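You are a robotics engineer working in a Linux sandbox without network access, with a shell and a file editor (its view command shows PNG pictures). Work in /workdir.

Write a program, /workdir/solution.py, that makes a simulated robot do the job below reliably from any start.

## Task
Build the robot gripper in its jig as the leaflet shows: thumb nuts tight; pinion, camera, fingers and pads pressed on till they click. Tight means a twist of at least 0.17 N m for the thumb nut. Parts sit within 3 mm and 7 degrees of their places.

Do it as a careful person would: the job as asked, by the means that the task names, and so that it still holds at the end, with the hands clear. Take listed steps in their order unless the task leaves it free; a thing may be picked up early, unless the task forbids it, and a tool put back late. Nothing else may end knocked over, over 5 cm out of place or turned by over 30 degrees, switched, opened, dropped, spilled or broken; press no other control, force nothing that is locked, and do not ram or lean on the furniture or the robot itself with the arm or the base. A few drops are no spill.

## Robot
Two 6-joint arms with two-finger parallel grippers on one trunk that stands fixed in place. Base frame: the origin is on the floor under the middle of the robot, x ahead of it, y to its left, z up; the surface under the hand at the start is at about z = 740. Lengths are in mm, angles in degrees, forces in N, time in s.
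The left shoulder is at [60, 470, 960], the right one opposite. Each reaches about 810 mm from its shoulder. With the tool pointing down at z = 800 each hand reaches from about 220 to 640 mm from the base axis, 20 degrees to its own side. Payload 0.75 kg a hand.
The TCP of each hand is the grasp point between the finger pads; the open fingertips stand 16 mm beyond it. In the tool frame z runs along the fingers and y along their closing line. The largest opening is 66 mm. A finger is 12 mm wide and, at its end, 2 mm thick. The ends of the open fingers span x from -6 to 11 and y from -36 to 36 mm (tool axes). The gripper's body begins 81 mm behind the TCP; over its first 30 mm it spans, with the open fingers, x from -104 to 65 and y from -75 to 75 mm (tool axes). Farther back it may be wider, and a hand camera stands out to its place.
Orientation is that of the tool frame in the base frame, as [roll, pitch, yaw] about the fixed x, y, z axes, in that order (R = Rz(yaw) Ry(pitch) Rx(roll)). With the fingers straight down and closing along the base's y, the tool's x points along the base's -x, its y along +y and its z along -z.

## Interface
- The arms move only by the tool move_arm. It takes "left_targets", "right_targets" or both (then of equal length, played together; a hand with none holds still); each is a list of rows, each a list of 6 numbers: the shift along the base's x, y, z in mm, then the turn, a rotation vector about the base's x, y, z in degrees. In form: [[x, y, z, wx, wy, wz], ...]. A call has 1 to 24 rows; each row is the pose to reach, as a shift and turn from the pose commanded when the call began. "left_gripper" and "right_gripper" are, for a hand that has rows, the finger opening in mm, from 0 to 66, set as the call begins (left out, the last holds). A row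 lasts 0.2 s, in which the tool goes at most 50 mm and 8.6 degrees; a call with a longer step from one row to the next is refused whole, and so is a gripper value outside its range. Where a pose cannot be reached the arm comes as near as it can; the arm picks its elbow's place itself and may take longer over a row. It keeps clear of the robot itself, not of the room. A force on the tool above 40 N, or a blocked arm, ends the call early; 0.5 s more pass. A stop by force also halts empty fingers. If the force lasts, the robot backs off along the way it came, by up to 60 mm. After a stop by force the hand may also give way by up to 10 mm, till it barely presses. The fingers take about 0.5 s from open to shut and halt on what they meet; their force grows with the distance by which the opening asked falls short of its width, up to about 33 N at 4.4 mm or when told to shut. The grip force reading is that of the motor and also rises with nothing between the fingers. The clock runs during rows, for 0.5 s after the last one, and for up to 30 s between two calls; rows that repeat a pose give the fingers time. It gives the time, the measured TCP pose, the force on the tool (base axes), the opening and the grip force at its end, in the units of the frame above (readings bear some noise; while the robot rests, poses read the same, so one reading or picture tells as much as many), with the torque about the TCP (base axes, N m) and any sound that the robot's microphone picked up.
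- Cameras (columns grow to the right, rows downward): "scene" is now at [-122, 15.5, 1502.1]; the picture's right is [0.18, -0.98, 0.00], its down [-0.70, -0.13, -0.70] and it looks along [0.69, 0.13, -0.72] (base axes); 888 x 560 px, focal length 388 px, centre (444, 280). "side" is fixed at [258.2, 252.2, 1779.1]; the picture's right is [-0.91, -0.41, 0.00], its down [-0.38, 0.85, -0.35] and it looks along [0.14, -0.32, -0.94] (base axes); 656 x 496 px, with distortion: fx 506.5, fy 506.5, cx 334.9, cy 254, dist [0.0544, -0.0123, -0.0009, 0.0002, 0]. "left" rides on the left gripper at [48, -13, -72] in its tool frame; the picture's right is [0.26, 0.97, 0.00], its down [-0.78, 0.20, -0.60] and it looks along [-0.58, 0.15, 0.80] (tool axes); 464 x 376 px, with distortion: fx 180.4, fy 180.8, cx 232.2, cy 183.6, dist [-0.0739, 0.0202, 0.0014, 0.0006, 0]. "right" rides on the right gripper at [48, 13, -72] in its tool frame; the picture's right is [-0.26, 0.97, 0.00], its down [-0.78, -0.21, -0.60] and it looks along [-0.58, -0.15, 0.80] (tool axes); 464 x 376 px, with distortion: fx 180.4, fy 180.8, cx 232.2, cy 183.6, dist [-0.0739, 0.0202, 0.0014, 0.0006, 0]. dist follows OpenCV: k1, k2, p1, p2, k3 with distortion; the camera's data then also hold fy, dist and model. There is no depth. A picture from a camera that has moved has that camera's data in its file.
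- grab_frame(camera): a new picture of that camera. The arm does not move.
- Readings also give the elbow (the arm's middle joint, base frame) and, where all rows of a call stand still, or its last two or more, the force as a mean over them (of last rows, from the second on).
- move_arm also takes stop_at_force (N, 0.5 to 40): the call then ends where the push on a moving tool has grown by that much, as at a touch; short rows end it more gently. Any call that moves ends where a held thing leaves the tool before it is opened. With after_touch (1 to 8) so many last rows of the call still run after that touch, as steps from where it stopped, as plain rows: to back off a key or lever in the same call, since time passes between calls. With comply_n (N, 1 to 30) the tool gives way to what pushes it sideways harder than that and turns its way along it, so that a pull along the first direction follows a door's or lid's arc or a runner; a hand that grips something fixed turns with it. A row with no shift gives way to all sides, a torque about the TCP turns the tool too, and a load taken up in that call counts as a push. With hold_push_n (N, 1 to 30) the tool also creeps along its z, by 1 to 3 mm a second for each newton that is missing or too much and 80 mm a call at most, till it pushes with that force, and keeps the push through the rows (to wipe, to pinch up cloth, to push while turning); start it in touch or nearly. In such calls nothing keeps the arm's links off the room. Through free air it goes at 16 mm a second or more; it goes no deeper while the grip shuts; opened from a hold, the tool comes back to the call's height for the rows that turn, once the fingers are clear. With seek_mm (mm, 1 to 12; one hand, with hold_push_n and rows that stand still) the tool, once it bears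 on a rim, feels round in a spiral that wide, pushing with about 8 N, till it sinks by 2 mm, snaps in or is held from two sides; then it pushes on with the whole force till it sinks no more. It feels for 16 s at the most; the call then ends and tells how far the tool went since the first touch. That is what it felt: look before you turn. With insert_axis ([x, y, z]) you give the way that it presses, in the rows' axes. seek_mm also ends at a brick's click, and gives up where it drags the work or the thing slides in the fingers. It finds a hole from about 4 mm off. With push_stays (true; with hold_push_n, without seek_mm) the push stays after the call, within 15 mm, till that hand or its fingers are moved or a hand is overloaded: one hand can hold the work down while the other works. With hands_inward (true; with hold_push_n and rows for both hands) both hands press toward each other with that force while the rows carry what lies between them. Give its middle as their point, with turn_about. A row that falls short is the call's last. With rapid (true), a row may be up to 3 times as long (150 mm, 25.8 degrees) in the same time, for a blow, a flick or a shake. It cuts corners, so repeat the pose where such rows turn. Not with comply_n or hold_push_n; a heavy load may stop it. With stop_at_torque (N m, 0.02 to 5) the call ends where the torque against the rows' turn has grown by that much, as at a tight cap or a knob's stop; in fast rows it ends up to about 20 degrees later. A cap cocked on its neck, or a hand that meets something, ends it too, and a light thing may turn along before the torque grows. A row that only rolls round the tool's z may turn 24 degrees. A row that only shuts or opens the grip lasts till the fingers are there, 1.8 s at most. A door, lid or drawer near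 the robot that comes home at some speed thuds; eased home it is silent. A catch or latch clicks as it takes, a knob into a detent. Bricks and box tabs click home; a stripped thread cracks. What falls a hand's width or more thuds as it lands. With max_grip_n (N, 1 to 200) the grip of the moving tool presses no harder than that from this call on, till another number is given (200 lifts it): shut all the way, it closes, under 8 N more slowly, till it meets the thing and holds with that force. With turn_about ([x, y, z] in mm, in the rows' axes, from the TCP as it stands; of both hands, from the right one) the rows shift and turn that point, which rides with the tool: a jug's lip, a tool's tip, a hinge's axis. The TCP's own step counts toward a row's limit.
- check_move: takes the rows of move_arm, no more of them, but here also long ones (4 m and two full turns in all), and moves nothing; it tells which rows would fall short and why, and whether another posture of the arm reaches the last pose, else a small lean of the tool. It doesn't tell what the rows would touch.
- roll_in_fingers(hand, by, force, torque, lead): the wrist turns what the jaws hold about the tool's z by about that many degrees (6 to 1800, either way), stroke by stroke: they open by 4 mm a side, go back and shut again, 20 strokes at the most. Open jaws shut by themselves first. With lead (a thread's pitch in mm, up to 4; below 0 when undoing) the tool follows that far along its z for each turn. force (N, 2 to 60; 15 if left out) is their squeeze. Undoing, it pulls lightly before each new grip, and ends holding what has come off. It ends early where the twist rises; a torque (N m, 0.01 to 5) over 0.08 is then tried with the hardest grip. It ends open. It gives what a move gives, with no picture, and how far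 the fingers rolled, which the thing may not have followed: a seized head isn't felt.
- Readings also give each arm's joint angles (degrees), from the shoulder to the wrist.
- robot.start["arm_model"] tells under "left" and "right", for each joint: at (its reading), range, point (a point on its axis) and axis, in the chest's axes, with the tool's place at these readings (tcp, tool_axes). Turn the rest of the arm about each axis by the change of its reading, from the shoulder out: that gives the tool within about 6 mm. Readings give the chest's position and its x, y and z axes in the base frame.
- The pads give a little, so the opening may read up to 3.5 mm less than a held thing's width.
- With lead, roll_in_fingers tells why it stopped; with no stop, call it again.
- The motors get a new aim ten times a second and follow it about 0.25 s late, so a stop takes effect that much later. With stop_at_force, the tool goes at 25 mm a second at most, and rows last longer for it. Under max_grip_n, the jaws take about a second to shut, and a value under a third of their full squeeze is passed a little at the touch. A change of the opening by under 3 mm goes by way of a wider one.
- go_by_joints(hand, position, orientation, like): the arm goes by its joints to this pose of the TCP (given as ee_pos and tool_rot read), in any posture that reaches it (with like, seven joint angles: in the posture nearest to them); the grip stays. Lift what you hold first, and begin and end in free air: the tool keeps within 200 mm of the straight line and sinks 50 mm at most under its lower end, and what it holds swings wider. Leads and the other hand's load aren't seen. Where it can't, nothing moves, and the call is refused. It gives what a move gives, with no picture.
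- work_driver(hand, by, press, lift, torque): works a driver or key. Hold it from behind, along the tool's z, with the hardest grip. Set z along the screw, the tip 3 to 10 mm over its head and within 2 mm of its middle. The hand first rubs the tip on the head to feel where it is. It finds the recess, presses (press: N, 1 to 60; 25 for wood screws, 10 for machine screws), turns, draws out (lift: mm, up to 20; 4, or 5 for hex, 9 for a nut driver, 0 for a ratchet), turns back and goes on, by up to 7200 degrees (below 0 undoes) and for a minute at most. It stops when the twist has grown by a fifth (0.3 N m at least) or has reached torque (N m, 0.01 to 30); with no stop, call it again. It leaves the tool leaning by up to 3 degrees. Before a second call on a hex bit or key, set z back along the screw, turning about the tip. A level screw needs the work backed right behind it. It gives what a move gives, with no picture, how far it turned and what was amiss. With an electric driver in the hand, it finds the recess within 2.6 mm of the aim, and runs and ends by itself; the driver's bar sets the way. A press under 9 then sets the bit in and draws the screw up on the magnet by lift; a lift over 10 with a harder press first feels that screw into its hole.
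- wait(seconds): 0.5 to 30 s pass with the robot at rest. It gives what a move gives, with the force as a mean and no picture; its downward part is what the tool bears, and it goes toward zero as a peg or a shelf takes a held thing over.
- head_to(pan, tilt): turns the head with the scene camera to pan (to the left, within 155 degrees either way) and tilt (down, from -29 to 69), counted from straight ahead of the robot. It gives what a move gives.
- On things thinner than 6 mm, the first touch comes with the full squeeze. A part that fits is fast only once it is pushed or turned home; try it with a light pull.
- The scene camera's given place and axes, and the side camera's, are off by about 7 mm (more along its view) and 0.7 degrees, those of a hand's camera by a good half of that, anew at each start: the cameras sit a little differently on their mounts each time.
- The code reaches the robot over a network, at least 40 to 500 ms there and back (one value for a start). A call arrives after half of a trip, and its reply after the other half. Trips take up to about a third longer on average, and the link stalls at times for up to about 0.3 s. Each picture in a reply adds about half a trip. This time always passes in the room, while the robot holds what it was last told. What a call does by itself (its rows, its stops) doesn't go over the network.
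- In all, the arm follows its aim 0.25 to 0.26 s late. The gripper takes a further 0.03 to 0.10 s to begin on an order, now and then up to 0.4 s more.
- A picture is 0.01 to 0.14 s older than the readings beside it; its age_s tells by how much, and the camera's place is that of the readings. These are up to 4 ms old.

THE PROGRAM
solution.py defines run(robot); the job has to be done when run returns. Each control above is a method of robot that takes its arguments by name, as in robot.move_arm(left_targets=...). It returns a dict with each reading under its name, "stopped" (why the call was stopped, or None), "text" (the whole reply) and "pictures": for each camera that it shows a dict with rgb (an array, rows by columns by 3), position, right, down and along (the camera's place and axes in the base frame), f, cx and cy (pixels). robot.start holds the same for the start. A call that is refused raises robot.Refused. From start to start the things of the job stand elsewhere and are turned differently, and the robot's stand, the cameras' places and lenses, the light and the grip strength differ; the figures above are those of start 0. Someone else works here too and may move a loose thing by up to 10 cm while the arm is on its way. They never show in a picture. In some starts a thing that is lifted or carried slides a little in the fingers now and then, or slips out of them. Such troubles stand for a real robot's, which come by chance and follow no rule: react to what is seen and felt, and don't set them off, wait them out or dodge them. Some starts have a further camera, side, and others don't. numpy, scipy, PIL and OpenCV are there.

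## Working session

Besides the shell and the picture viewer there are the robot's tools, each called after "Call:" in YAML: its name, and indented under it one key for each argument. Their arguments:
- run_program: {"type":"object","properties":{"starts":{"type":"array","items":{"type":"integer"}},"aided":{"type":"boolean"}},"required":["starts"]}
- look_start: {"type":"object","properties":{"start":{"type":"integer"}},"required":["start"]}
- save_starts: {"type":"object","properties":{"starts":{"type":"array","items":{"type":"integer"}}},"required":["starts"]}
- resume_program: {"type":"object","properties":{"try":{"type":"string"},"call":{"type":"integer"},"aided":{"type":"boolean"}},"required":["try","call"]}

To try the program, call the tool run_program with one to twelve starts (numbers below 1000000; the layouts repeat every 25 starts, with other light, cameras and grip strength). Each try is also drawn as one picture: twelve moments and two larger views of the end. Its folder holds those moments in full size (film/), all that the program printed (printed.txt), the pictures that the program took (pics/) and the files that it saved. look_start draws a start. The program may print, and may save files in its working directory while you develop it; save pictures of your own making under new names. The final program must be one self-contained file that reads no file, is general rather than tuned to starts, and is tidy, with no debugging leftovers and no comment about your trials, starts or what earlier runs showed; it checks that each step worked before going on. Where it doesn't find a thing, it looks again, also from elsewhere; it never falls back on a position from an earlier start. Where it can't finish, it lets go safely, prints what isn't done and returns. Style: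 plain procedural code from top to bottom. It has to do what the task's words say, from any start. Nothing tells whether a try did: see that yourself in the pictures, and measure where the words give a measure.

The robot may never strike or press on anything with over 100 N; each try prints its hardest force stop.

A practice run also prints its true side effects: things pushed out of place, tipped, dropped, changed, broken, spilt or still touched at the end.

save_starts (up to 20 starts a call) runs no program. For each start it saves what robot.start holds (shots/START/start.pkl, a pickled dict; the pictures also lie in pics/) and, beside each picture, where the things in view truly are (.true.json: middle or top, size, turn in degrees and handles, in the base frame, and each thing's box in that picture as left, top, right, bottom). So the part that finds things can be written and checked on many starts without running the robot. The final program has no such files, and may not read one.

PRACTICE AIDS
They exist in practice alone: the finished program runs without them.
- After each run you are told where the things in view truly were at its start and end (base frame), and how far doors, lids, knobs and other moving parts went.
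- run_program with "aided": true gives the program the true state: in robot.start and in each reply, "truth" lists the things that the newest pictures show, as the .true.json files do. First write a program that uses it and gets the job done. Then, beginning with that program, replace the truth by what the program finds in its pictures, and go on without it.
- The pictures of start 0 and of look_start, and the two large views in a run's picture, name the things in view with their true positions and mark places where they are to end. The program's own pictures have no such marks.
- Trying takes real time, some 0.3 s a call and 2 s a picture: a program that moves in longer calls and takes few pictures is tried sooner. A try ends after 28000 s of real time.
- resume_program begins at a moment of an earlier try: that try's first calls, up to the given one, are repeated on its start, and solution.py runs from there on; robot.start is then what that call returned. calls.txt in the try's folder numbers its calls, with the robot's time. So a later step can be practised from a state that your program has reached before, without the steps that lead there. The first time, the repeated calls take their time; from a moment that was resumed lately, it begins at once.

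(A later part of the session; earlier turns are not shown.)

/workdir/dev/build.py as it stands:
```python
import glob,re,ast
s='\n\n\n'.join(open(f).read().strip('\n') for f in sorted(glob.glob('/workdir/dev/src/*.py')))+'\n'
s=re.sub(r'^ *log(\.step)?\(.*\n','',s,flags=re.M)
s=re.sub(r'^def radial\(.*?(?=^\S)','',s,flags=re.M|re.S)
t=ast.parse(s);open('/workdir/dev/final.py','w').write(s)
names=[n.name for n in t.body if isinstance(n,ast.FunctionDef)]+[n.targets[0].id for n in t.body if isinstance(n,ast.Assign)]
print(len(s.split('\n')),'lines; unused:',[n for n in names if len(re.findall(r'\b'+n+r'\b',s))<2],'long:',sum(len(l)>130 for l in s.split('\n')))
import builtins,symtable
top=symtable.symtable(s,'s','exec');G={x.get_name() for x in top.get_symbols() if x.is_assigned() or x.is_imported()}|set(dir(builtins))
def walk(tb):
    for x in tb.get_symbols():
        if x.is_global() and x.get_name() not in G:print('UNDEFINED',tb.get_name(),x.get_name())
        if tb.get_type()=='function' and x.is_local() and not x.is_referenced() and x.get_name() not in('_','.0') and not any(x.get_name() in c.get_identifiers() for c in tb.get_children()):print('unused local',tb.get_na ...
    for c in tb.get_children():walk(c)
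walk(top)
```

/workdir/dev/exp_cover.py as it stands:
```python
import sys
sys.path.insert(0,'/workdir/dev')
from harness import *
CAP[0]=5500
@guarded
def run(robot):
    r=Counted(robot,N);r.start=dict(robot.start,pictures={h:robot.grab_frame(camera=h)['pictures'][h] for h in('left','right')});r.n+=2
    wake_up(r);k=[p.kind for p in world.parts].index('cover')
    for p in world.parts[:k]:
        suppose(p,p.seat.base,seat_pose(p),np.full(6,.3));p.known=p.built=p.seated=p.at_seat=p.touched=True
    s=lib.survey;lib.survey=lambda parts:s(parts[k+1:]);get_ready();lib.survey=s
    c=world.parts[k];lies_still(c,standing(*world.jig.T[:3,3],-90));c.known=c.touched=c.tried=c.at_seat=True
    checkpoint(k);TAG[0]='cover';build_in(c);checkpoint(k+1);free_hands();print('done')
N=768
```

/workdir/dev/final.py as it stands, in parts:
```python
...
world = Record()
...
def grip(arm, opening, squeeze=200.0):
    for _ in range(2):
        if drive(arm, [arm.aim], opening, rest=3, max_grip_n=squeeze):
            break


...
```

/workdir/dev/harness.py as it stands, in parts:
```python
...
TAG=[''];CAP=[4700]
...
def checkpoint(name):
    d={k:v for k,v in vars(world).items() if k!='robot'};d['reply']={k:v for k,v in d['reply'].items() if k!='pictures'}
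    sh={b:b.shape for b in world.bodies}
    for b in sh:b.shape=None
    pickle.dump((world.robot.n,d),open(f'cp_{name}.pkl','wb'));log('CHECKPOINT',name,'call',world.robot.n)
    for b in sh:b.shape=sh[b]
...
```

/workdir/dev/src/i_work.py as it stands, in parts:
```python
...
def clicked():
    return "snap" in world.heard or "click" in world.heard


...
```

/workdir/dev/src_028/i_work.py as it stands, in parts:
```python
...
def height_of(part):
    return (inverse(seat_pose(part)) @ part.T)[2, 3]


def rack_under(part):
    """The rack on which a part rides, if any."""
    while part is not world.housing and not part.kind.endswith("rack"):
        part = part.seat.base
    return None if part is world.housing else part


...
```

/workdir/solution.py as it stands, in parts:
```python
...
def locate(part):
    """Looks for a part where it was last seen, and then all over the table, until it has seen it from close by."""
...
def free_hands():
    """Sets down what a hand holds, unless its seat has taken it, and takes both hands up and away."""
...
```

Call:
resume_program:
  try: "036_start223"
  call: 761
  aided: false

```text
start 223: the program ran to its end; ended at 1339 s after 7 calls; force stops 0; side effects: gr cover is still touched; picture: runs/039_start223/film.png
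truly, at the start (base frame, mm): servo motor middle [389.0, 113.0, 767.0], turned -94.0 degrees; motor controller middle [335.0, 206.0, 760.0], turned -105.0 degrees; battery pack middle [440.0, 386.0, 760.0], turned -116.0 degrees; guide deck middle [555.0, 333.0, 751.0], turned -78.0 degrees; slotted cover middle [697.0, 338.0, 748.0], turned -99.0 degrees; orange rack bar middle [346.0, -70.0, 757.0], turned -120.0 degrees; steel roller middle [458.0, -46.0, 745.0], turned -62.0 degrees; cover spacer middle [505.0, -181.0, 746.0], turned -107.0 degrees; blue rack bar middle [340.0, -262.0, 757.0], turned -86.0 degrees; steel roller middle [442.0, -195.0, 745.0], turned -105.0 degrees; cover spacer middle [486.0, -295.0, 746.0], turned -69.0 degrees; brass pinion middle [361.0, 463.0, 745.0], turned -109.0 degrees; thumb nut middle [468.0, -98.0, 751.0], turned -68.0 degrees; thumb nut middle [577.0, -130.0, 751.0], turned -76.0 degrees; palm camera middle [659.0, -159.0, 749.0], turned -79.0 degrees; orange finger middle [600.0, -173.0, 770.0], turned -85.0 degrees
truly, at the end (base frame, mm): servo motor middle [556.0, 45.0, 779.0], turned -90.0 degrees; motor controller middle [556.0, 0.0, 772.0], turned 90.0 degrees; battery pack middle [556.0, 85.0, 772.0], turned 88.0 degrees; guide deck middle [555.0, 35.0, 795.0], turned -90.0 degrees; slotted cover middle [555.0, 38.0, 839.0], turned -90.0 degrees; orange rack bar middle [560.0, 25.0, 813.0], turned -92.0 degrees; steel roller middle [532.0, 35.0, 801.0], turned 12.0 degrees; cover spacer middle [555.0, 107.0, 802.0], turned -38.0 degrees; blue rack bar middle [550.0, 45.0, 813.0], turned 90.0 degrees; steel roller middle [579.0, 35.0, 801.0], turned -83.0 degrees; cover spacer middle [555.0, -37.0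, 802.0], turned -179.0 degrees; brass pinion middle [556.0, 35.0, 802.0], turned 128.0 degrees; thumb nut middle [468.0, -98.0, 751.0], turned -68.0 degrees; thumb nut middle [577.0, -130.0, 751.0], turned -76.0 degrees; palm camera middle [659.0, -159.0, 749.0], turned -79.0 degrees; orange finger middle [600.0, -173.0, 770.0], turned -85.0 degrees
[551.8, 50.6, 845.3] 57.4 32.8 None
[551.5, 50.7, 844.7] 57.4 33.4 None
```

```bash
cd /workdir && sed -i 's/^OPEN=0/OPEN=50/' solution.py
```

```text
(no output)
```

Call:
resume_program:
  try: "036_start223"
  call: 761
  aided: false

```text
start 223: the program ran to its end; ended at 1339 s after 7 calls; force stops 0; side effects: gr cover is still touched; picture: runs/040_start223/film.png
truly, at the start (base frame, mm): servo motor middle [389.0, 113.0, 767.0], turned -94.0 degrees; motor controller middle [335.0, 206.0, 760.0], turned -105.0 degrees; battery pack middle [440.0, 386.0, 760.0], turned -116.0 degrees; guide deck middle [555.0, 333.0, 751.0], turned -78.0 degrees; slotted cover middle [697.0, 338.0, 748.0], turned -99.0 degrees; orange rack bar middle [346.0, -70.0, 757.0], turned -120.0 degrees; steel roller middle [458.0, -46.0, 745.0], turned -62.0 degrees; cover spacer middle [505.0, -181.0, 746.0], turned -107.0 degrees; blue rack bar middle [340.0, -262.0, 757.0], turned -86.0 degrees; steel roller middle [442.0, -195.0, 745.0], turned -105.0 degrees; cover spacer middle [486.0, -295.0, 746.0], turned -69.0 degrees; brass pinion middle [361.0, 463.0, 745.0], turned -109.0 degrees; thumb nut middle [468.0, -98.0, 751.0], turned -68.0 degrees; thumb nut middle [577.0, -130.0, 751.0], turned -76.0 degrees; palm camera middle [659.0, -159.0, 749.0], turned -79.0 degrees; orange finger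 middle [600.0, -173.0, 770.0], turned -85.0 degrees
truly, at the end (base frame, mm): guide deck middle [555.0, 35.0, 795.0], turned -90.0 degrees; slotted cover middle [555.0, 38.0, 839.0], turned -90.0 degrees; orange rack bar middle [560.0, 25.0, 813.0], turned -92.0 degrees; steel roller middle [532.0, 35.0, 801.0], turned 12.0 degrees; cover spacer middle [555.0, 107.0, 802.0], turned -38.0 degrees; blue rack bar middle [550.0, 45.0, 813.0], turned 90.0 degrees; cover spacer middle [555.0, -37.0, 802.0], turned -179.0 degrees; brass pinion middle [556.0, 35.0, 802.0], turned 128.0 degrees; thumb nut middle [468.0, -98.0, 751.0], turned -68.0 degrees; thumb nut middle [577.0, -130.0, 751.0], turned -76.0 degrees; palm camera middle [659.0, -159.0, 749.0], turned -79.0 degrees; orange finger middle [600.0, -173.0, 770.0], turned -85.0 degrees; blue finger middle [482.0, -366.0, 770.0], turned -63.0 degrees; orange finger pad middle [644.0, -226.0, 753.0], turned -58.0 degrees; blue finger pad middle [709.0, -279.0, 753.0], turned -96.0 degrees; gripper housing middle [556.0, 35.0, 788.0], turned -90.0 degrees
[551.8, 50.4, 845.2] 57.4 32.8 None
[551.5, 50.6, 844.9] 57.4 32.6 None
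```

```bash
cd /workdir && cp dev/final_036.py solution.py
```

```text
(no output)
```

```bash
cd /workdir; cat dev/src/g_find.py
```

```text
# ---------------------------------------------------------------- finding parts by colour and shape

def tints(view):
    """Each pixel's red against green and green against blue, and its brightness, as logarithms."""
    red, green, blue = np.log(view.soft + 8).transpose(2, 0, 1)
    return np.dstack([red - green, green - blue]), green


def table_tint(view):
    pixels = np.mgrid[5:view.rgb.shape[1]:8, 5:view.rgb.shape[0]:8].reshape(2, -1).T
    spots = on_level(view, pixels, TABLE)
    shown = on_table(spots, 50) & unhidden(view, spots, solid_bodies())
    return np.median(tints(view)[0][pixels[shown, 1], pixels[shown, 0]], 0)


def on_table(points, margin=0.0):
    ahead, aside, _ = (points - world.jig.T[:3, 3]).T
    return (ahead > margin - 330) & (ahead < 300 - margin) & (abs(aside) < 610 - margin)


def colours(view):
    """For each stuff, the pixels that may show it."""
    if view.colours is None:
        tint, light = tints(view)
        u, w = (tint - view.camera.tint).transpose(2, 0, 1)
        hue, strength = np.arctan2(w, u) / DEG, np.hypot(u, w)
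        warmth = cv2.GaussianBlur(u + w, (0, 0), 0.9)
        table = ((abs(warmth) < 0.05) & (strength < 0.15)) * np.exp(light - 5) + 1e-4
        dark = light < cv2.blur(light * table, (51, 51)) / cv2.blur(table, (51, 51)) - 0.52
        found = {name: (hue > low) & (hue < high) & (strength > least) for name, low, high, least in (
            ("red", -15, 24, 0.33), ("orange", 24, 58, 0.38), ("brass", 60, 100, 0.36),
            ("green", 105, 175, 0.2), ("blue", -165, -100, 0.2))}
        vivid = cv2.dilate((strength > 0.33).astype(np.uint8), np.ones((5, 5))) > 0
        pale = (warmth > 0.065) & ~vivid & ~dark
        bores = dark & (cv2.blur(pale.astype(np.float32), (15, 15)) > 0.3)
        view.colours = dict(found, yellow=found["brass"], black=dark & (strength < 0.3) & ~found["green"],
                            white=pale, steel=pale | bores)
    return view.colours


def stuffs_of(kind):
    return {solid[0] for solid in shape_of(kind).solids}


def colour_mask(view, kind):
    return np.any([colours(view)[stuff] for stuff in stuffs_of(kind)], 0).astype(np.uint8)


def paint(view, shape, T, canvas=None, corner=(0, 0)):
    """Fills the pixels that a shape covers. Of steel only the top counts, as its sides mirror the table."""
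    canvas = np.zeros(view.rgb.shape[:2], np.uint8) if canvas is None else canvas
    points = apply(T, shape.probes)
    if shape.solids[0][0] == "steel":
        points[:, 2] = np.maximum(points[:, 2], points[shape.members[0], 2].max() - 2)
    pixels = np.rint((project(view, points)[0] - corner) * 8).astype(np.int32)
    for members in shape.members:
        cv2.fillConvexPoly(canvas, cv2.convexHull(pixels[members]), 1, cv2.LINE_8, 3)
    return canvas


def grown(mask, pixels):
    return cv2.dilate(mask, cv2.getStructuringElement(cv2.MORPH_ELLIPSE, (2 * pixels + 1,) * 2))


def keep_view(view):
    """Ties a picture to the camera's present pose, and notes which pixels show neither the robot nor the leaflet."""
    covered = None
    for body in solid_bodies():
        if body.shape.solids[0][0] in ("robot", "paper") and body.parent is not view.camera.parent:
            if project(view, apply(body.T, body.shape.middle))[1] > 20:
                covered = paint(view, body.shape, body.T, covered)
    view.open = 1 - grown(covered, 3)
    view.camera = Record(T=view.T, J=0, parent=world.table, tint=view.camera.tint)
    return view


def overlap(view, kind, T):
    """How well a part at a pose fills a patch of its colour, from 0 to 1, and how many of its pixels show."""
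    shape = shape_of(kind)
    pixels, depth = project(view, apply(T, shape.corners))
    if in_picture(view, pixels).mean() < 0.6 or depth.min() < 20:
        return 0.0, 0
    (left, top), (right, bottom) = np.maximum(pixels.min(0) - 6, 0).astype(int), (pixels.max(0) + 7).astype(int)
    window = np.s_[top:bottom, left:right]
    mask, shown = colour_mask(view, kind)[window], view.open[window]
    whole = paint(view, shape, T, np.zeros_like(mask), (left, top))
    inside, around = whole & shown, (grown(whole, 3) - grown(whole, 1)) & shown
    if inside.sum() < 0.6 * whole.sum() or not around.any():
        return 0.0, 0
    return mask[inside > 0].mean() * (1 - mask[around > 0].mean()), int(inside.sum())


def floor_under(view, pixel):
    """The height of the table or of the work where a pixel looks."""
    eye, spot = view.T[:3, 3], on_level(view, pixel, TABLE)
    share = min(cast(body.shape, body.T, eye, spot)[0][0] for body in solid_bodies() if body.built)
    return eye[2] + min(share, 1) * (TABLE - eye[2])


def guesses_in(view, kind, rests):
    """Poses at which a part would cover one of the patches of its colour."""
    shape, mask = shape_of(kind), colour_mask(view, kind) & view.open
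    _, _, stats, centres = cv2.connectedComponentsWithStats(cv2.morphologyEx(mask, cv2.MORPH_CLOSE, np.ones((2, 2))))
    for area, centre, rest in ((a, c, r) for a, c in zip(stats[1:, 4], centres[1:] - 0.5) if a > 20 for r in rests):
        floor = floor_under(view, centre)
        level = floor + apply(rest, shape.middle)[2]
        spot = on_level(view, centre, level)[0]
        if not on_table(spot) or np.linalg.norm(spot - view.T[:3, 3]) > 420:
            continue
        if not 0.2 < area / (paint(view, shape, standing(*spot[:2], floor) @ rest).sum() + 1) < 2.5:
            continue
        tried = []
        for yaw in range(0, max(SYMMETRY.get(kind, 360), 1) if abs(rest[2, 2]) > 0.99 else 360, 15):
            T = standing(*spot[:2], floor, yaw) @ rest
            for _ in range(2):
                moments = cv2.moments(paint(view, shape, T) & view.open, True)
                if moments["m00"]:
                    painted_centre = np.array([moments["m10"], moments["m01"]]) / moments["m00"]
                    T[:3, 3] += spot - on_level(view, painted_centre, level)[0]
            tried.append((overlap(view, kind, T)[0], T))
        scores = np.array([score for score, _ in tried])
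        peaks = (scores >= np.roll(scores, 1)) & (scores >= np.roll(scores, -1))
        peaks &= scores > max(scores.max() - 0.1, 0.25)
        yield from sorted(itertools.compress(tried, peaks), key=lambda guess: -guess[0])[:4]


def apart(kind, A, B):
    """The distance and the angle between two poses of a part, leaving out turns that make no difference."""
    period, middle = SYMMETRY.get(kind, 360), shape_of(kind).middle
    change = inverse(A) @ B
    spin = wrap(yaw_of(change), period) if period else 0
    return np.linalg.norm(apply(change, middle) - middle), np.hypot(tilt_of(change), spin)


def try_guess(views, part, T):
    """Fits a part to the pictures that show it best, from a guess; gives a score from 0 to 1."""
    shown = {view: overlap(view, part.kind, T)[1] for view in views}
    views = sorted((view for view in views if shown[view]), key=lambda view: -shown[view])[:4]
    up = abs(T[2, :3])
    sideways = np.maximum(np.ptp(part.shape.corners, axis=0) / 14, 2.5)
    suppose(part, world.table, T, np.r_[sideways * (1 - up) + 0.7 * up, (0.3 if up[2] > 0.99 else 3) + 5 * up])
    fits = []
    for view in views:
        fits.append(observe(view, part, 0.25) or 0.0)
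        loosen(part, [0.7, 0.7, 0.3, 0.1, 0.1, 0.5])
    scores, weights = np.array([overlap(view, part.kind, part.T) for view in views]).reshape(-1, 2).T
    weights = np.sqrt(weights)
    if len(views) > 2:
        weights[np.argmin(scores + fits)] *= 0.2
    return (scores + fits) @ weights / (2 * weights.sum() + 0.3 * weights.max(initial=1))


def spin_mask(part):
    """Leaves out the turn of a round part about its own axis."""
    return np.array([1, 1, 1, 1, 1, SYMMETRY.get(part.kind) != 0])


def lies_still(part, T):
    """Notes that a part rests at about this pose: flat on the table, if it is near that."""
    yaws = range(0, 360, SYMMETRY.get(part.kind, 360) or 2)
    rests = [rest @ standing(0, 0, 0, yaw) for rest in rests_of(part.kind) for yaw in yaws]
    rest = max(rests, key=lambda rest: rest[2, :3] @ T[2, :3])
    if abs(T[2, 3] - rest[2, 3] - TABLE) < 4 and rest[2, :3] @ T[2, :3] > 0.99:
        T = standing(*apply(T, part.shape.middle)[:2], TABLE, yaw_of(T @ inverse(rest))) @ rest
    up = abs(T[2, :3])
    suppose(part, world.table, T, np.r_[2 - 1.8 * up, 0.2 + 2 * up] * spin_mask(part))


def identify(views, parts, fallen=False):
    """Looks for parts in kept pictures, and marks those that it finds as known."""
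    found = []
    for part in parts:
        part.known = False
    for kind, part in {part.kind: part for part in parts}.items():
        rests, tried = rests_of(kind)[:None if fallen else 1], []
        guesses = [guess for view in views for guess in guesses_in(view, kind, rests)]
        for _, T in sorted(guesses, key=lambda guess: -guess[0]):
            fresh = all(np.any(np.array(apart(kind, T, old)) > [8, 20]) for old in tried)
            if fresh and len(tried) < (40 if fallen else 14) and has_room(part, T):
                tried.append(T)
                found.append((try_guess(views, part, T) - 0.04 * (T[2, 2] < 0.9), kind, part.T))
    for score, kind, T in sorted(found, key=lambda item: -item[0]):
        part = next((part for part in parts if part.kind == kind and not part.known), None)
        if part and score > 0.52 and has_room(part, T):
            part.known = True
            log('  score', kind, round(score, 2))
            lies_still(part, T)


def has_room(part, T):
    others = [body for body in solid_bodies() if body is not part and body.shape.solids[0][0] != "robot"]
    return clearance(part.shape, T, others, 0) > -2.5 and not any(
        gaps(body.shape, apply(inverse(body.T) @ T, [part.shape.middle])).min() < 0 for body in others)
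```

```bash
cd /workdir && cp dev/src_036/j_main.py dev/src/j_main.py && cp dev/src_036/i_work.py dev/src/i_work.py && dev/e <<'E'
rep('''    """Grips a part where it is."""''','''    """Grips a part where it is. The opening asked for gives the full squeeze, but does not let the jaws snap shut."""''')
rep('''    grip(arm, 0)
    if abs(arm.opening - hop.width''','''    grip(arm, hop.width - 8)
    if abs(arm.opening - hop.width''')
rep('''def build_in(part):
''','''def racks():
    return [part for part in world.parts if part is rack_under(part)]


def build_in(part):
''')
rep('''            if not part.seated or part.seat.fixing == "click" and not clicked():
''','''            # A cover that fell off or did not go on may have upset the racks.
            if mishaps and part.kind == "cover" and height_of(part) < -25:
                for rack in racks():
                    build_in(rack)
            if not part.seated or part.seat.fixing == "click" and not clicked():
''')
rep('''    racks = [part for part in world.parts if part is rack_under(part)]
    return world.parts[:cover] + racks + world''','''    return world.parts[:cover] + racks() + world''')
E
diff -r dev/src dev/src_036; sed -i 's/c.tried=//; s/CAP\[0\]=5500/CAP[0]=2350/' dev/exp_cover.py; cat dev/harness.py | head -80; dev/show rests_of
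```

```text
diff -r dev/src/i_work.py dev/src_036/i_work.py
115c115
<     """Grips a part where it is. The opening asked for gives the full squeeze, but does not let the jaws snap shut."""
---
>     """Grips a part where it is."""
128c128
<     grip(arm, hop.width - 8)
---
>     grip(arm, 0)
diff -r dev/src/j_main.py dev/src_036/j_main.py
163,166d162
< def racks():
<     return [part for part in world.parts if part is rack_under(part)]
< 
< 
176,179d171
<             # A cover that fell off or did not go on may have upset the racks.
<             if mishaps and part.kind == "cover" and height_of(part) < -25:
<                 for rack in racks():
<                     build_in(rack)
199c191,192
<     return world.parts[:cover] + racks() + world.parts[cover:] + world.parts[-2:]
---
>     racks = [part for part in world.parts if part is rack_under(part)]
>     return world.parts[:cover] + racks + world.parts[cover:] + world.parts[-2:]
"""development wrapper: logs calls, saves pictures with the state of the filter"""
import sys,time,traceback
sys.path.insert(0,'/workdir/dev')
import lib
from lib import *
cv2.setNumThreads(1)
LF=open('log.txt','w');PF=open('pics.pks','wb');OF=open('obs.pks','wb');MOVES=[];NP=[0]
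def log(*a): print(f"[{world.reply['time_s']:.0f}]",*a,file=LF,flush=True)
lib.log=log
_snap,_drive,_observe=lib.snap,lib.drive,lib.observe
TAG=[''];CAP=[4700]
def scene_state(): return [(b.kind,b.T.copy(),b.parent.opening if b.kind=='hand' else None) for b in solid_bodies()]
def snap(arm):
    v=_snap(arm)
    pickle.dump(dict(jpg=cv2.imencode('.jpg',v.rgb[...,::-1],[cv2.IMWRITE_JPEG_QUALITY,98,cv2.IMWRITE_JPEG_SAMPLING_FACTOR,cv2.IMWRITE_JPEG_SAMPLING_FACTOR_444])[1],f=v.f,c=v.c,dist=v.dist,T=v.T,tool=arm.tool.T,op=arm.opening,cam=arm.hand,tag=TAG[0],n=NP[0],t=world.reply['time_s'],bodies=scene_state()),PF);PF.flush()
    v.n=NP[0];NP[0]+=1;return v
def drive(arm,aims,*a,**k):
    q0,a0=arm.q,arm.aim;r=_drive(arm,aims,*a,**k);MOVES.append(dict(h=arm.hand,q0=q0,a0=a0,aim=arm.aim,q=arm.q,tag=TAG[0],t=world.reply['time_s'],pose=read_pose(arm.hand),args=(a,k),reply={x:y for x,y in world.reply.items() if x not in('pictures','truth')}))
    if not r:log('SHORT',q0,aims[-1],arm.q)
    return r
def observe(view,body,*a,**k):
    T=inverse(view.camera.T)@body.T;f=_observe(view,body,*a,**k)
    if f is not None and k.get('keep',True):
        pickle.dump((getattr(view,'n',-1),body.kind,inverse(view.camera.T)@body.T,f),OF);OF.flush()
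        B=view.camera.T@T;log('   obs',getattr(view,'n','-'),getattr(view.camera.parent.parent,'hand','s')[0],body.kind,round(f,2),offset(B,body.T))
    return f
lib.snap,lib.drive,lib.observe=snap,drive,observe
def guarded(f):
    def run(robot):
        try:f(robot)
        except Exception:print(traceback.format_exc()[-600:]);log(traceback.format_exc())
        finally:pickle.dump(MOVES,open('moves.pkl','wb'));log('cpu',round(time.process_time()))
    return run
class Counted:
    def __init__(s,robot,n=0):s.r=robot;s.n=n;s.start=robot.start;s.Refused=robot.Refused
    def __getattr__(s,k):
        def f(**a):
            if world.reply['time_s']>CAP[0] or os.path.exists('STOP'):raise RuntimeError('time cap')
            s.n+=1;r=getattr(s.r,k)(**a)
            if k!='grab_frame':
                for l in r['text'].split('\n'):
                    if any(w in l.lower() for w in('sound','heard','click','thud','crack','micro','slip','left the','reach','stopped')):log('SOUND',l[:300])
            if 'truth' in r:world.truth=r['truth']
            return r
        return f
def checkpoint(name):
    d={k:v for k,v in vars(world).items() if k!='robot'};d['reply']={k:v for k,v in d['reply'].items() if k!='pictures'}
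    sh={b:b.shape for b in world.bodies}
    for b in sh:b.shape=None
    pickle.dump((world.robot.n,d),open(f'cp_{name}.pkl','wb'));log('CHECKPOINT',name,'call',world.robot.n)
    for b in sh:b.shape=sh[b]
def restore(robot,path):
    n,d=pickle.load(open(glob.glob('/workdir/runs/'+path)[0],'rb'));vars(world).update(d);world.robot=Counted(robot,n)
    for b in world.bodies:b.shape=shape_of(b.kind) if b.kind in MODELS else None
    for p,(kind,base,place,mouth,drop,fixing) in zip(world.parts,STEPS):
        if not p.built:vars(p.seat).update(local=standing(*place),mouth=mouth,drop=drop,fixing=fixing)
    for a in world.arms:a.aim_lost=True
    take_reply(dict(d['reply'],text=''))
def said(name):
    return [(*t['centre'],t.get('yaw')) for t in getattr(world,'truth',[]) if name in t['name'] and not (name=='cover' and 'spacer' in t['name'])]
lib.said=said

def step(part):
    k=world.parts.index(part);checkpoint(f"{k}b" if part.built else k);TAG[0]=part.kind
log.step=step
def rests_of(kind):
    """The poses in which a part can rest with its middle over the origin, upright first."""
    shape = shape_of(kind)
    hulls = [ConvexHull(solid[1]) for solid in shape.solids]
    centre = np.average([hull.points.mean(0) for hull in hulls], 0, [hull.volume for hull in hulls])
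    planes = faces_and_edges(shape.corners)[0]
    feet = centre - (planes @ np.r_[centre, 1])[:, None] * planes[:, :3]
    downs = planes[(np.c_[feet, np.ones(len(feet))] @ planes.T).max(1) < 1e-3, :3]
    if SYMMETRY.get(kind) == 0:
        downs = [-UP, np.array([1.0, 0, 0])] + [UP] * (len(shape.solids) > 1)
    elif kind in SYMMETRY:
        downs = downs[downs @ [1, 0.1, 0] > -0.01]
    rests = []
    for down in sorted(downs, key=lambda d: d[2]):
        R = Rotation.align_vectors([-UP], [down])[0].as_matrix()
        heights = shape.corners @ R[2]
        foot = shape.corners[heights < heights.min() + 0.3]
        if SYMMETRY.get(kind) == 0 or np.linalg.svd(foot - foot.mean(0))[1][1] > 4:
            rests.append(frame((*-(R @ shape.middle)[:2], -heights.min()), R))
    return rests
```

```bash
cd /workdir && python - <<'E'
import re
s=open('dev/exp_cover.py').read()
i=s.index("    c=world.parts[k]");j=s.index("N=768")
s=s[:i]+"""    c=world.parts[k];c.known=False;c.touched=True;TAG[0]='cover';locate(c);checkpoint(k)
    for rack in racks():TAG[0]=rack.kind;build_in(rack)
    checkpoint(k+1);print('racks done');TAG[0]='cover';build_in(c);free_hands();print('done')
"""+s[j:]
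open('dev/exp_cover.py','w').write(s.replace('CAP[0]=2350','CAP[0]=2500'))
E
cp dev/exp_cover.py solution.py
```

```text
(no output)
```

Call:
resume_program:
  try: "036_start223"
  call: 768
  aided: true

```text
start 223: the program ran to its end; ended at 2500 s after 663 calls; force stops 0; side effects: none; picture: runs/041_start223/film.png
truly, at the start (base frame, mm): servo motor middle [389.0, 113.0, 767.0], turned -94.0 degrees; motor controller middle [335.0, 206.0, 760.0], turned -105.0 degrees; battery pack middle [440.0, 386.0, 760.0], turned -116.0 degrees; guide deck middle [555.0, 333.0, 751.0], turned -78.0 degrees; slotted cover middle [697.0, 338.0, 748.0], turned -99.0 degrees; orange rack bar middle [346.0, -70.0, 757.0], turned -120.0 degrees; steel roller middle [458.0, -46.0, 745.0], turned -62.0 degrees; cover spacer middle [505.0, -181.0, 746.0], turned -107.0 degrees; blue rack bar middle [340.0, -262.0, 757.0], turned -86.0 degrees; steel roller middle [442.0, -195.0, 745.0], turned -105.0 degrees; cover spacer middle [486.0, -295.0, 746.0], turned -69.0 degrees; brass pinion middle [361.0, 463.0, 745.0], turned -109.0 degrees; thumb nut middle [468.0, -98.0, 751.0], turned -68.0 degrees; thumb nut middle [577.0, -130.0, 751.0], turned -76.0 degrees; palm camera middle [659.0, -159.0, 749.0], turned -79.0 degrees; orange finger middle [600.0, -173.0, 770.0], turned -85.0 degrees
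truly, at the end (base frame, mm): servo motor middle [555.0, 45.0, 779.0], turned -90.0 degrees; guide deck middle [556.0, 35.0, 795.0], turned -90.0 degrees; slotted cover middle [460.0, 24.0, 748.0], turned -83.0 degrees; orange rack bar middle [480.0, 60.0, 756.0], turned 46.0 degrees; steel roller middle [532.0, 35.0, 801.0], turned 14.0 degrees; cover spacer middle [555.0, 107.0, 802.0], turned -38.0 degrees; blue rack bar middle [550.0, 45.0, 813.0], turned 90.0 degrees; steel roller middle [579.0, 35.0, 801.0], turned -81.0 degrees; cover spacer middle [556.0, -37.0, 802.0], turned -179.0 degrees; brass pinion middle [555.0, 35.0, 802.0], turned 127.0 degrees; thumb nut middle [468.0, -98.0, 751.0], turned -68.0 degrees; thumb nut middle [577.0, -130.0, 751.0], turned -76.0 degrees; palm camera middle [659.0, -159.0, 749.0], turned -79.0 degrees; orange finger middle [600.0, -173.0, 770.0], turned -85.0 degrees; blue finger middle [482.0, -366.0, 770.0], turned -63.0 degrees; orange finger pad middle [644.0, -226.0, 753.0], turned -58.0 degrees
Mishap: the orange rack is nowhere to be seen.
Mishap: the orange rack is nowhere to be seen.
Mishap: the orange rack is nowhere to be seen.
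Mishap: the orange rack is nowhere to be seen.
AG[0],t=world.reply['time_s'],pose=read_pose(arm.hand),args=(a,k),reply={x:y for x,y in world.reply.items() if x not in('pictures','truth')}))
                          ~~~~~~^^^^^^^^^^^^^^^^^
  File "/workdir/dev/src/e_arms.py", line 97, in drive
    take_reply(world.robot.move_arm(**options))
               ~~~~~~~~~~~~~~~~~~~~^^^^^^^^^^^
  File "/workdir/dev/harness.py", line 38, in f
    if world.reply['time_s']>CAP[0] or os.path.exists('STOP'):raise RuntimeError('time cap')
                                                              ^^^^^^^^^^^^^^^^^^^^^^^^^^^^^^
RuntimeError: time cap
```

```bash
cd /workdir && cp dev/final_036.py solution.py; dev/lg 041_start223 1466 2600 | cut -c1-200 | head -100
```

```text
[1468] score blue pad 0.84
[1468] score orange pad 0.84
[1468] score thumb nut 0.82
[1468] score thumb nut 0.8
[1468] score orange finger 0.77
[1468] score blue finger 0.74
[1468] score palm camera 0.62
[1468] SURVEY
[1526] score cover 0.7
[1549] score cover 0.61
[1549] PART cover True [458.8 25.54 754.9 ] 0 180 [(460, 24, 748, -83)]
[1549] CHECKPOINT 11 call 889
[1564] SEATED blue rack 0.8 [ 0.49 0.73 0.28 -0.07 -0.05 0.13] free 0.85 [ 0.51 0.81 0.45 -0.34 -0.18 0.24] 0.7 [(550, 45, 813, 90)]
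[1581] SEATED orange rack 0.3 [-0. 0. 0. 0. -0. 0.] free 0.33 [-0. 0. 12. 0. -0. 0.] 0.4 [(480, 60, 756, 46)]
[1596] SEATED orange rack 0.2 [-0. 0. 0. -0. -0. -0.] free 0.37 [-0. 0. 12. -0. -0. -0.] 0.5 [(480, 60, 756, 46)]
[1614] PART orange rack False [519.4 59.15 764.39] 47 85 [(480, 60, 756, 46)]
[1614] SURVEY
[1670] PART orange rack False [489.4 -51.46 795.54] -2 155 [(480, 60, 756, 46)]
[1670] SURVEY
[1727] PART orange rack False [586.6 138.2 764.95] 0 84 [(480, 60, 756, 46)]
[1727] SURVEY
[1786] PART orange rack False [523.2 -85.77 795.52] 16 163 [(480, 60, 756, 46)]
[1786] TROUBLE the orange rack is nowhere to be seen
[1805] SEATED orange rack 0.2 [-0. -0. 0. 0. 0. -0.] free 0.39 [-0. 0. 12. 0. 0. -0.] 0.5 [(480, 60, 756, 46)]
[1824] SEATED orange rack 0.3 [-6.35 0.17 0.51 0.21 -0.04 -0.24] free 0.5 [ 0.68 0.86 9.38 -0.11 0.59 0.37] 6.9 [(480, 60, 756, 46)]
[1842] PART orange rack False [521.7 -59.38 769.44] 134 95 [(480, 60, 756, 46)]
[1842] SURVEY
[1897] PART orange rack False [584.4 133.95 784.44] -3 122 [(480, 60, 756, 46)]
[1897] SURVEY
[1956] PART orange rack False [575.8 148.19 751.7 ] 40 0 [(480, 60, 756, 46)]
[1956] SURVEY
[2012] PART orange rack False [585.0 138.59 754.22] 81 92 [(480, 60, 756, 46)]
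[2012] TROUBLE the orange rack is nowhere to be seen
[2031] SEATED orange rack 0.2 [-0. -0. 0. -0. 0. -0.] free 0.39 [-3.32 -0.25 11.18 0.03 -2.76 -1.6 ] 0.5 [(480, 60, 756, 46)]
[2048] SEATED orange rack 0.3 [-0. -0. 0. -0. -0. -0.] free 0.39 [-0. -0. 0. -0. -0. -0.] 0.5 [(480, 60, 756, 46)]
[2069] PART orange rack False [808.2 115.69 756.9 ] 165 90 [(480, 60, 756, 46)]
[2069] SURVEY
[2124] PART orange rack False [573.3 133.74 747.4 ] 1 0 [(480, 60, 756, 46)]
[2124] SURVEY
[2181] PART orange rack False [549.8 167.11 771.44] 65 90 [(480, 60, 756, 46)]
[2181] SURVEY
[2240] PART orange rack False [522.6 -68.74 782.36] -25 161 [(480, 60, 756, 46)]
[2240] TROUBLE the orange rack is nowhere to be seen
[2261] SEATED orange rack 0.3 [-6.72 0.15 0.53 0.17 -0.04 -0.12] free 0.48 [-1.93 0.58 7.07 0.23 -1.49 0.17] 7.2 [(480, 60, 756, 46)]
[2279] SEATED orange rack 0.3 [-0. -0. 0. 0. -0. -0.] free 0.35 [-0. -0. 0. 0. -0. -0.] 0.3 [(480, 60, 756, 46)]
[2296] PART orange rack False [ 586.8 -100.19 765.6 ] 138 89 [(480, 60, 756, 46)]
[2296] SURVEY
[2356] PART orange rack False [540.6 -65.68 762.65] -14 85 [(480, 60, 756, 46)]
[2356] SURVEY
[2415] PART orange rack False [597.6 137.89 754.22] 26 91 [(480, 60, 756, 46)]
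[2415] SURVEY
[2474] PART orange rack False [522.1 152.17 751.05] 177 0 [(480, 60, 756, 46)]
[2474] TROUBLE the orange rack is nowhere to be seen
[2494] SEATED orange rack 0.2 [-0. 0. 0. -0. -0. 0.] free 0.39 [-1.67 0.51 10.34 -1.16 -0.53 -0.19] 0.4 [(480, 60, 756, 46)]
[2500] Traceback (most recent call last):
[2500] cpu 140
```

```bash
cd /workdir && python dev/build.py | grep -v "unused local"; awk 'length>120' dev/final.py; diff dev/final.py dev/final_036.py; cp dev/final.py solution.py; cp dev/final.py dev/final_042.py; cp -r dev/src dev/src_042; python -c "import ast;ast.parse(open('solution.py').read())"; wc solution.py
```

```text
2367 lines; unused: ['run'] long: 0
1754c1754
<     """Grips a part where it is. The opening asked for gives the full squeeze, but does not let the jaws snap shut."""
---
>     """Grips a part where it is."""
1767c1767
<     grip(arm, hop.width - 8)
---
>     grip(arm, 0)
2319,2322d2318
< def racks():
<     return [part for part in world.parts if part is rack_under(part)]
< 
< 
2332,2335d2327
<             # A cover that fell off or did not go on may have upset the racks.
<             if mishaps and part.kind == "cover" and height_of(part) < -25:
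<                 for rack in racks():
<                     build_in(rack)
2354c2346,2347
<     return world.parts[:cover] + racks() + world.parts[cover:] + world.parts[-2:]
---
>     racks = [part for part in world.parts if part is rack_under(part)]
>     return world.parts[:cover] + racks + world.parts[cover:] + world.parts[-2:]
  2366  14169 108226 solution.py
```

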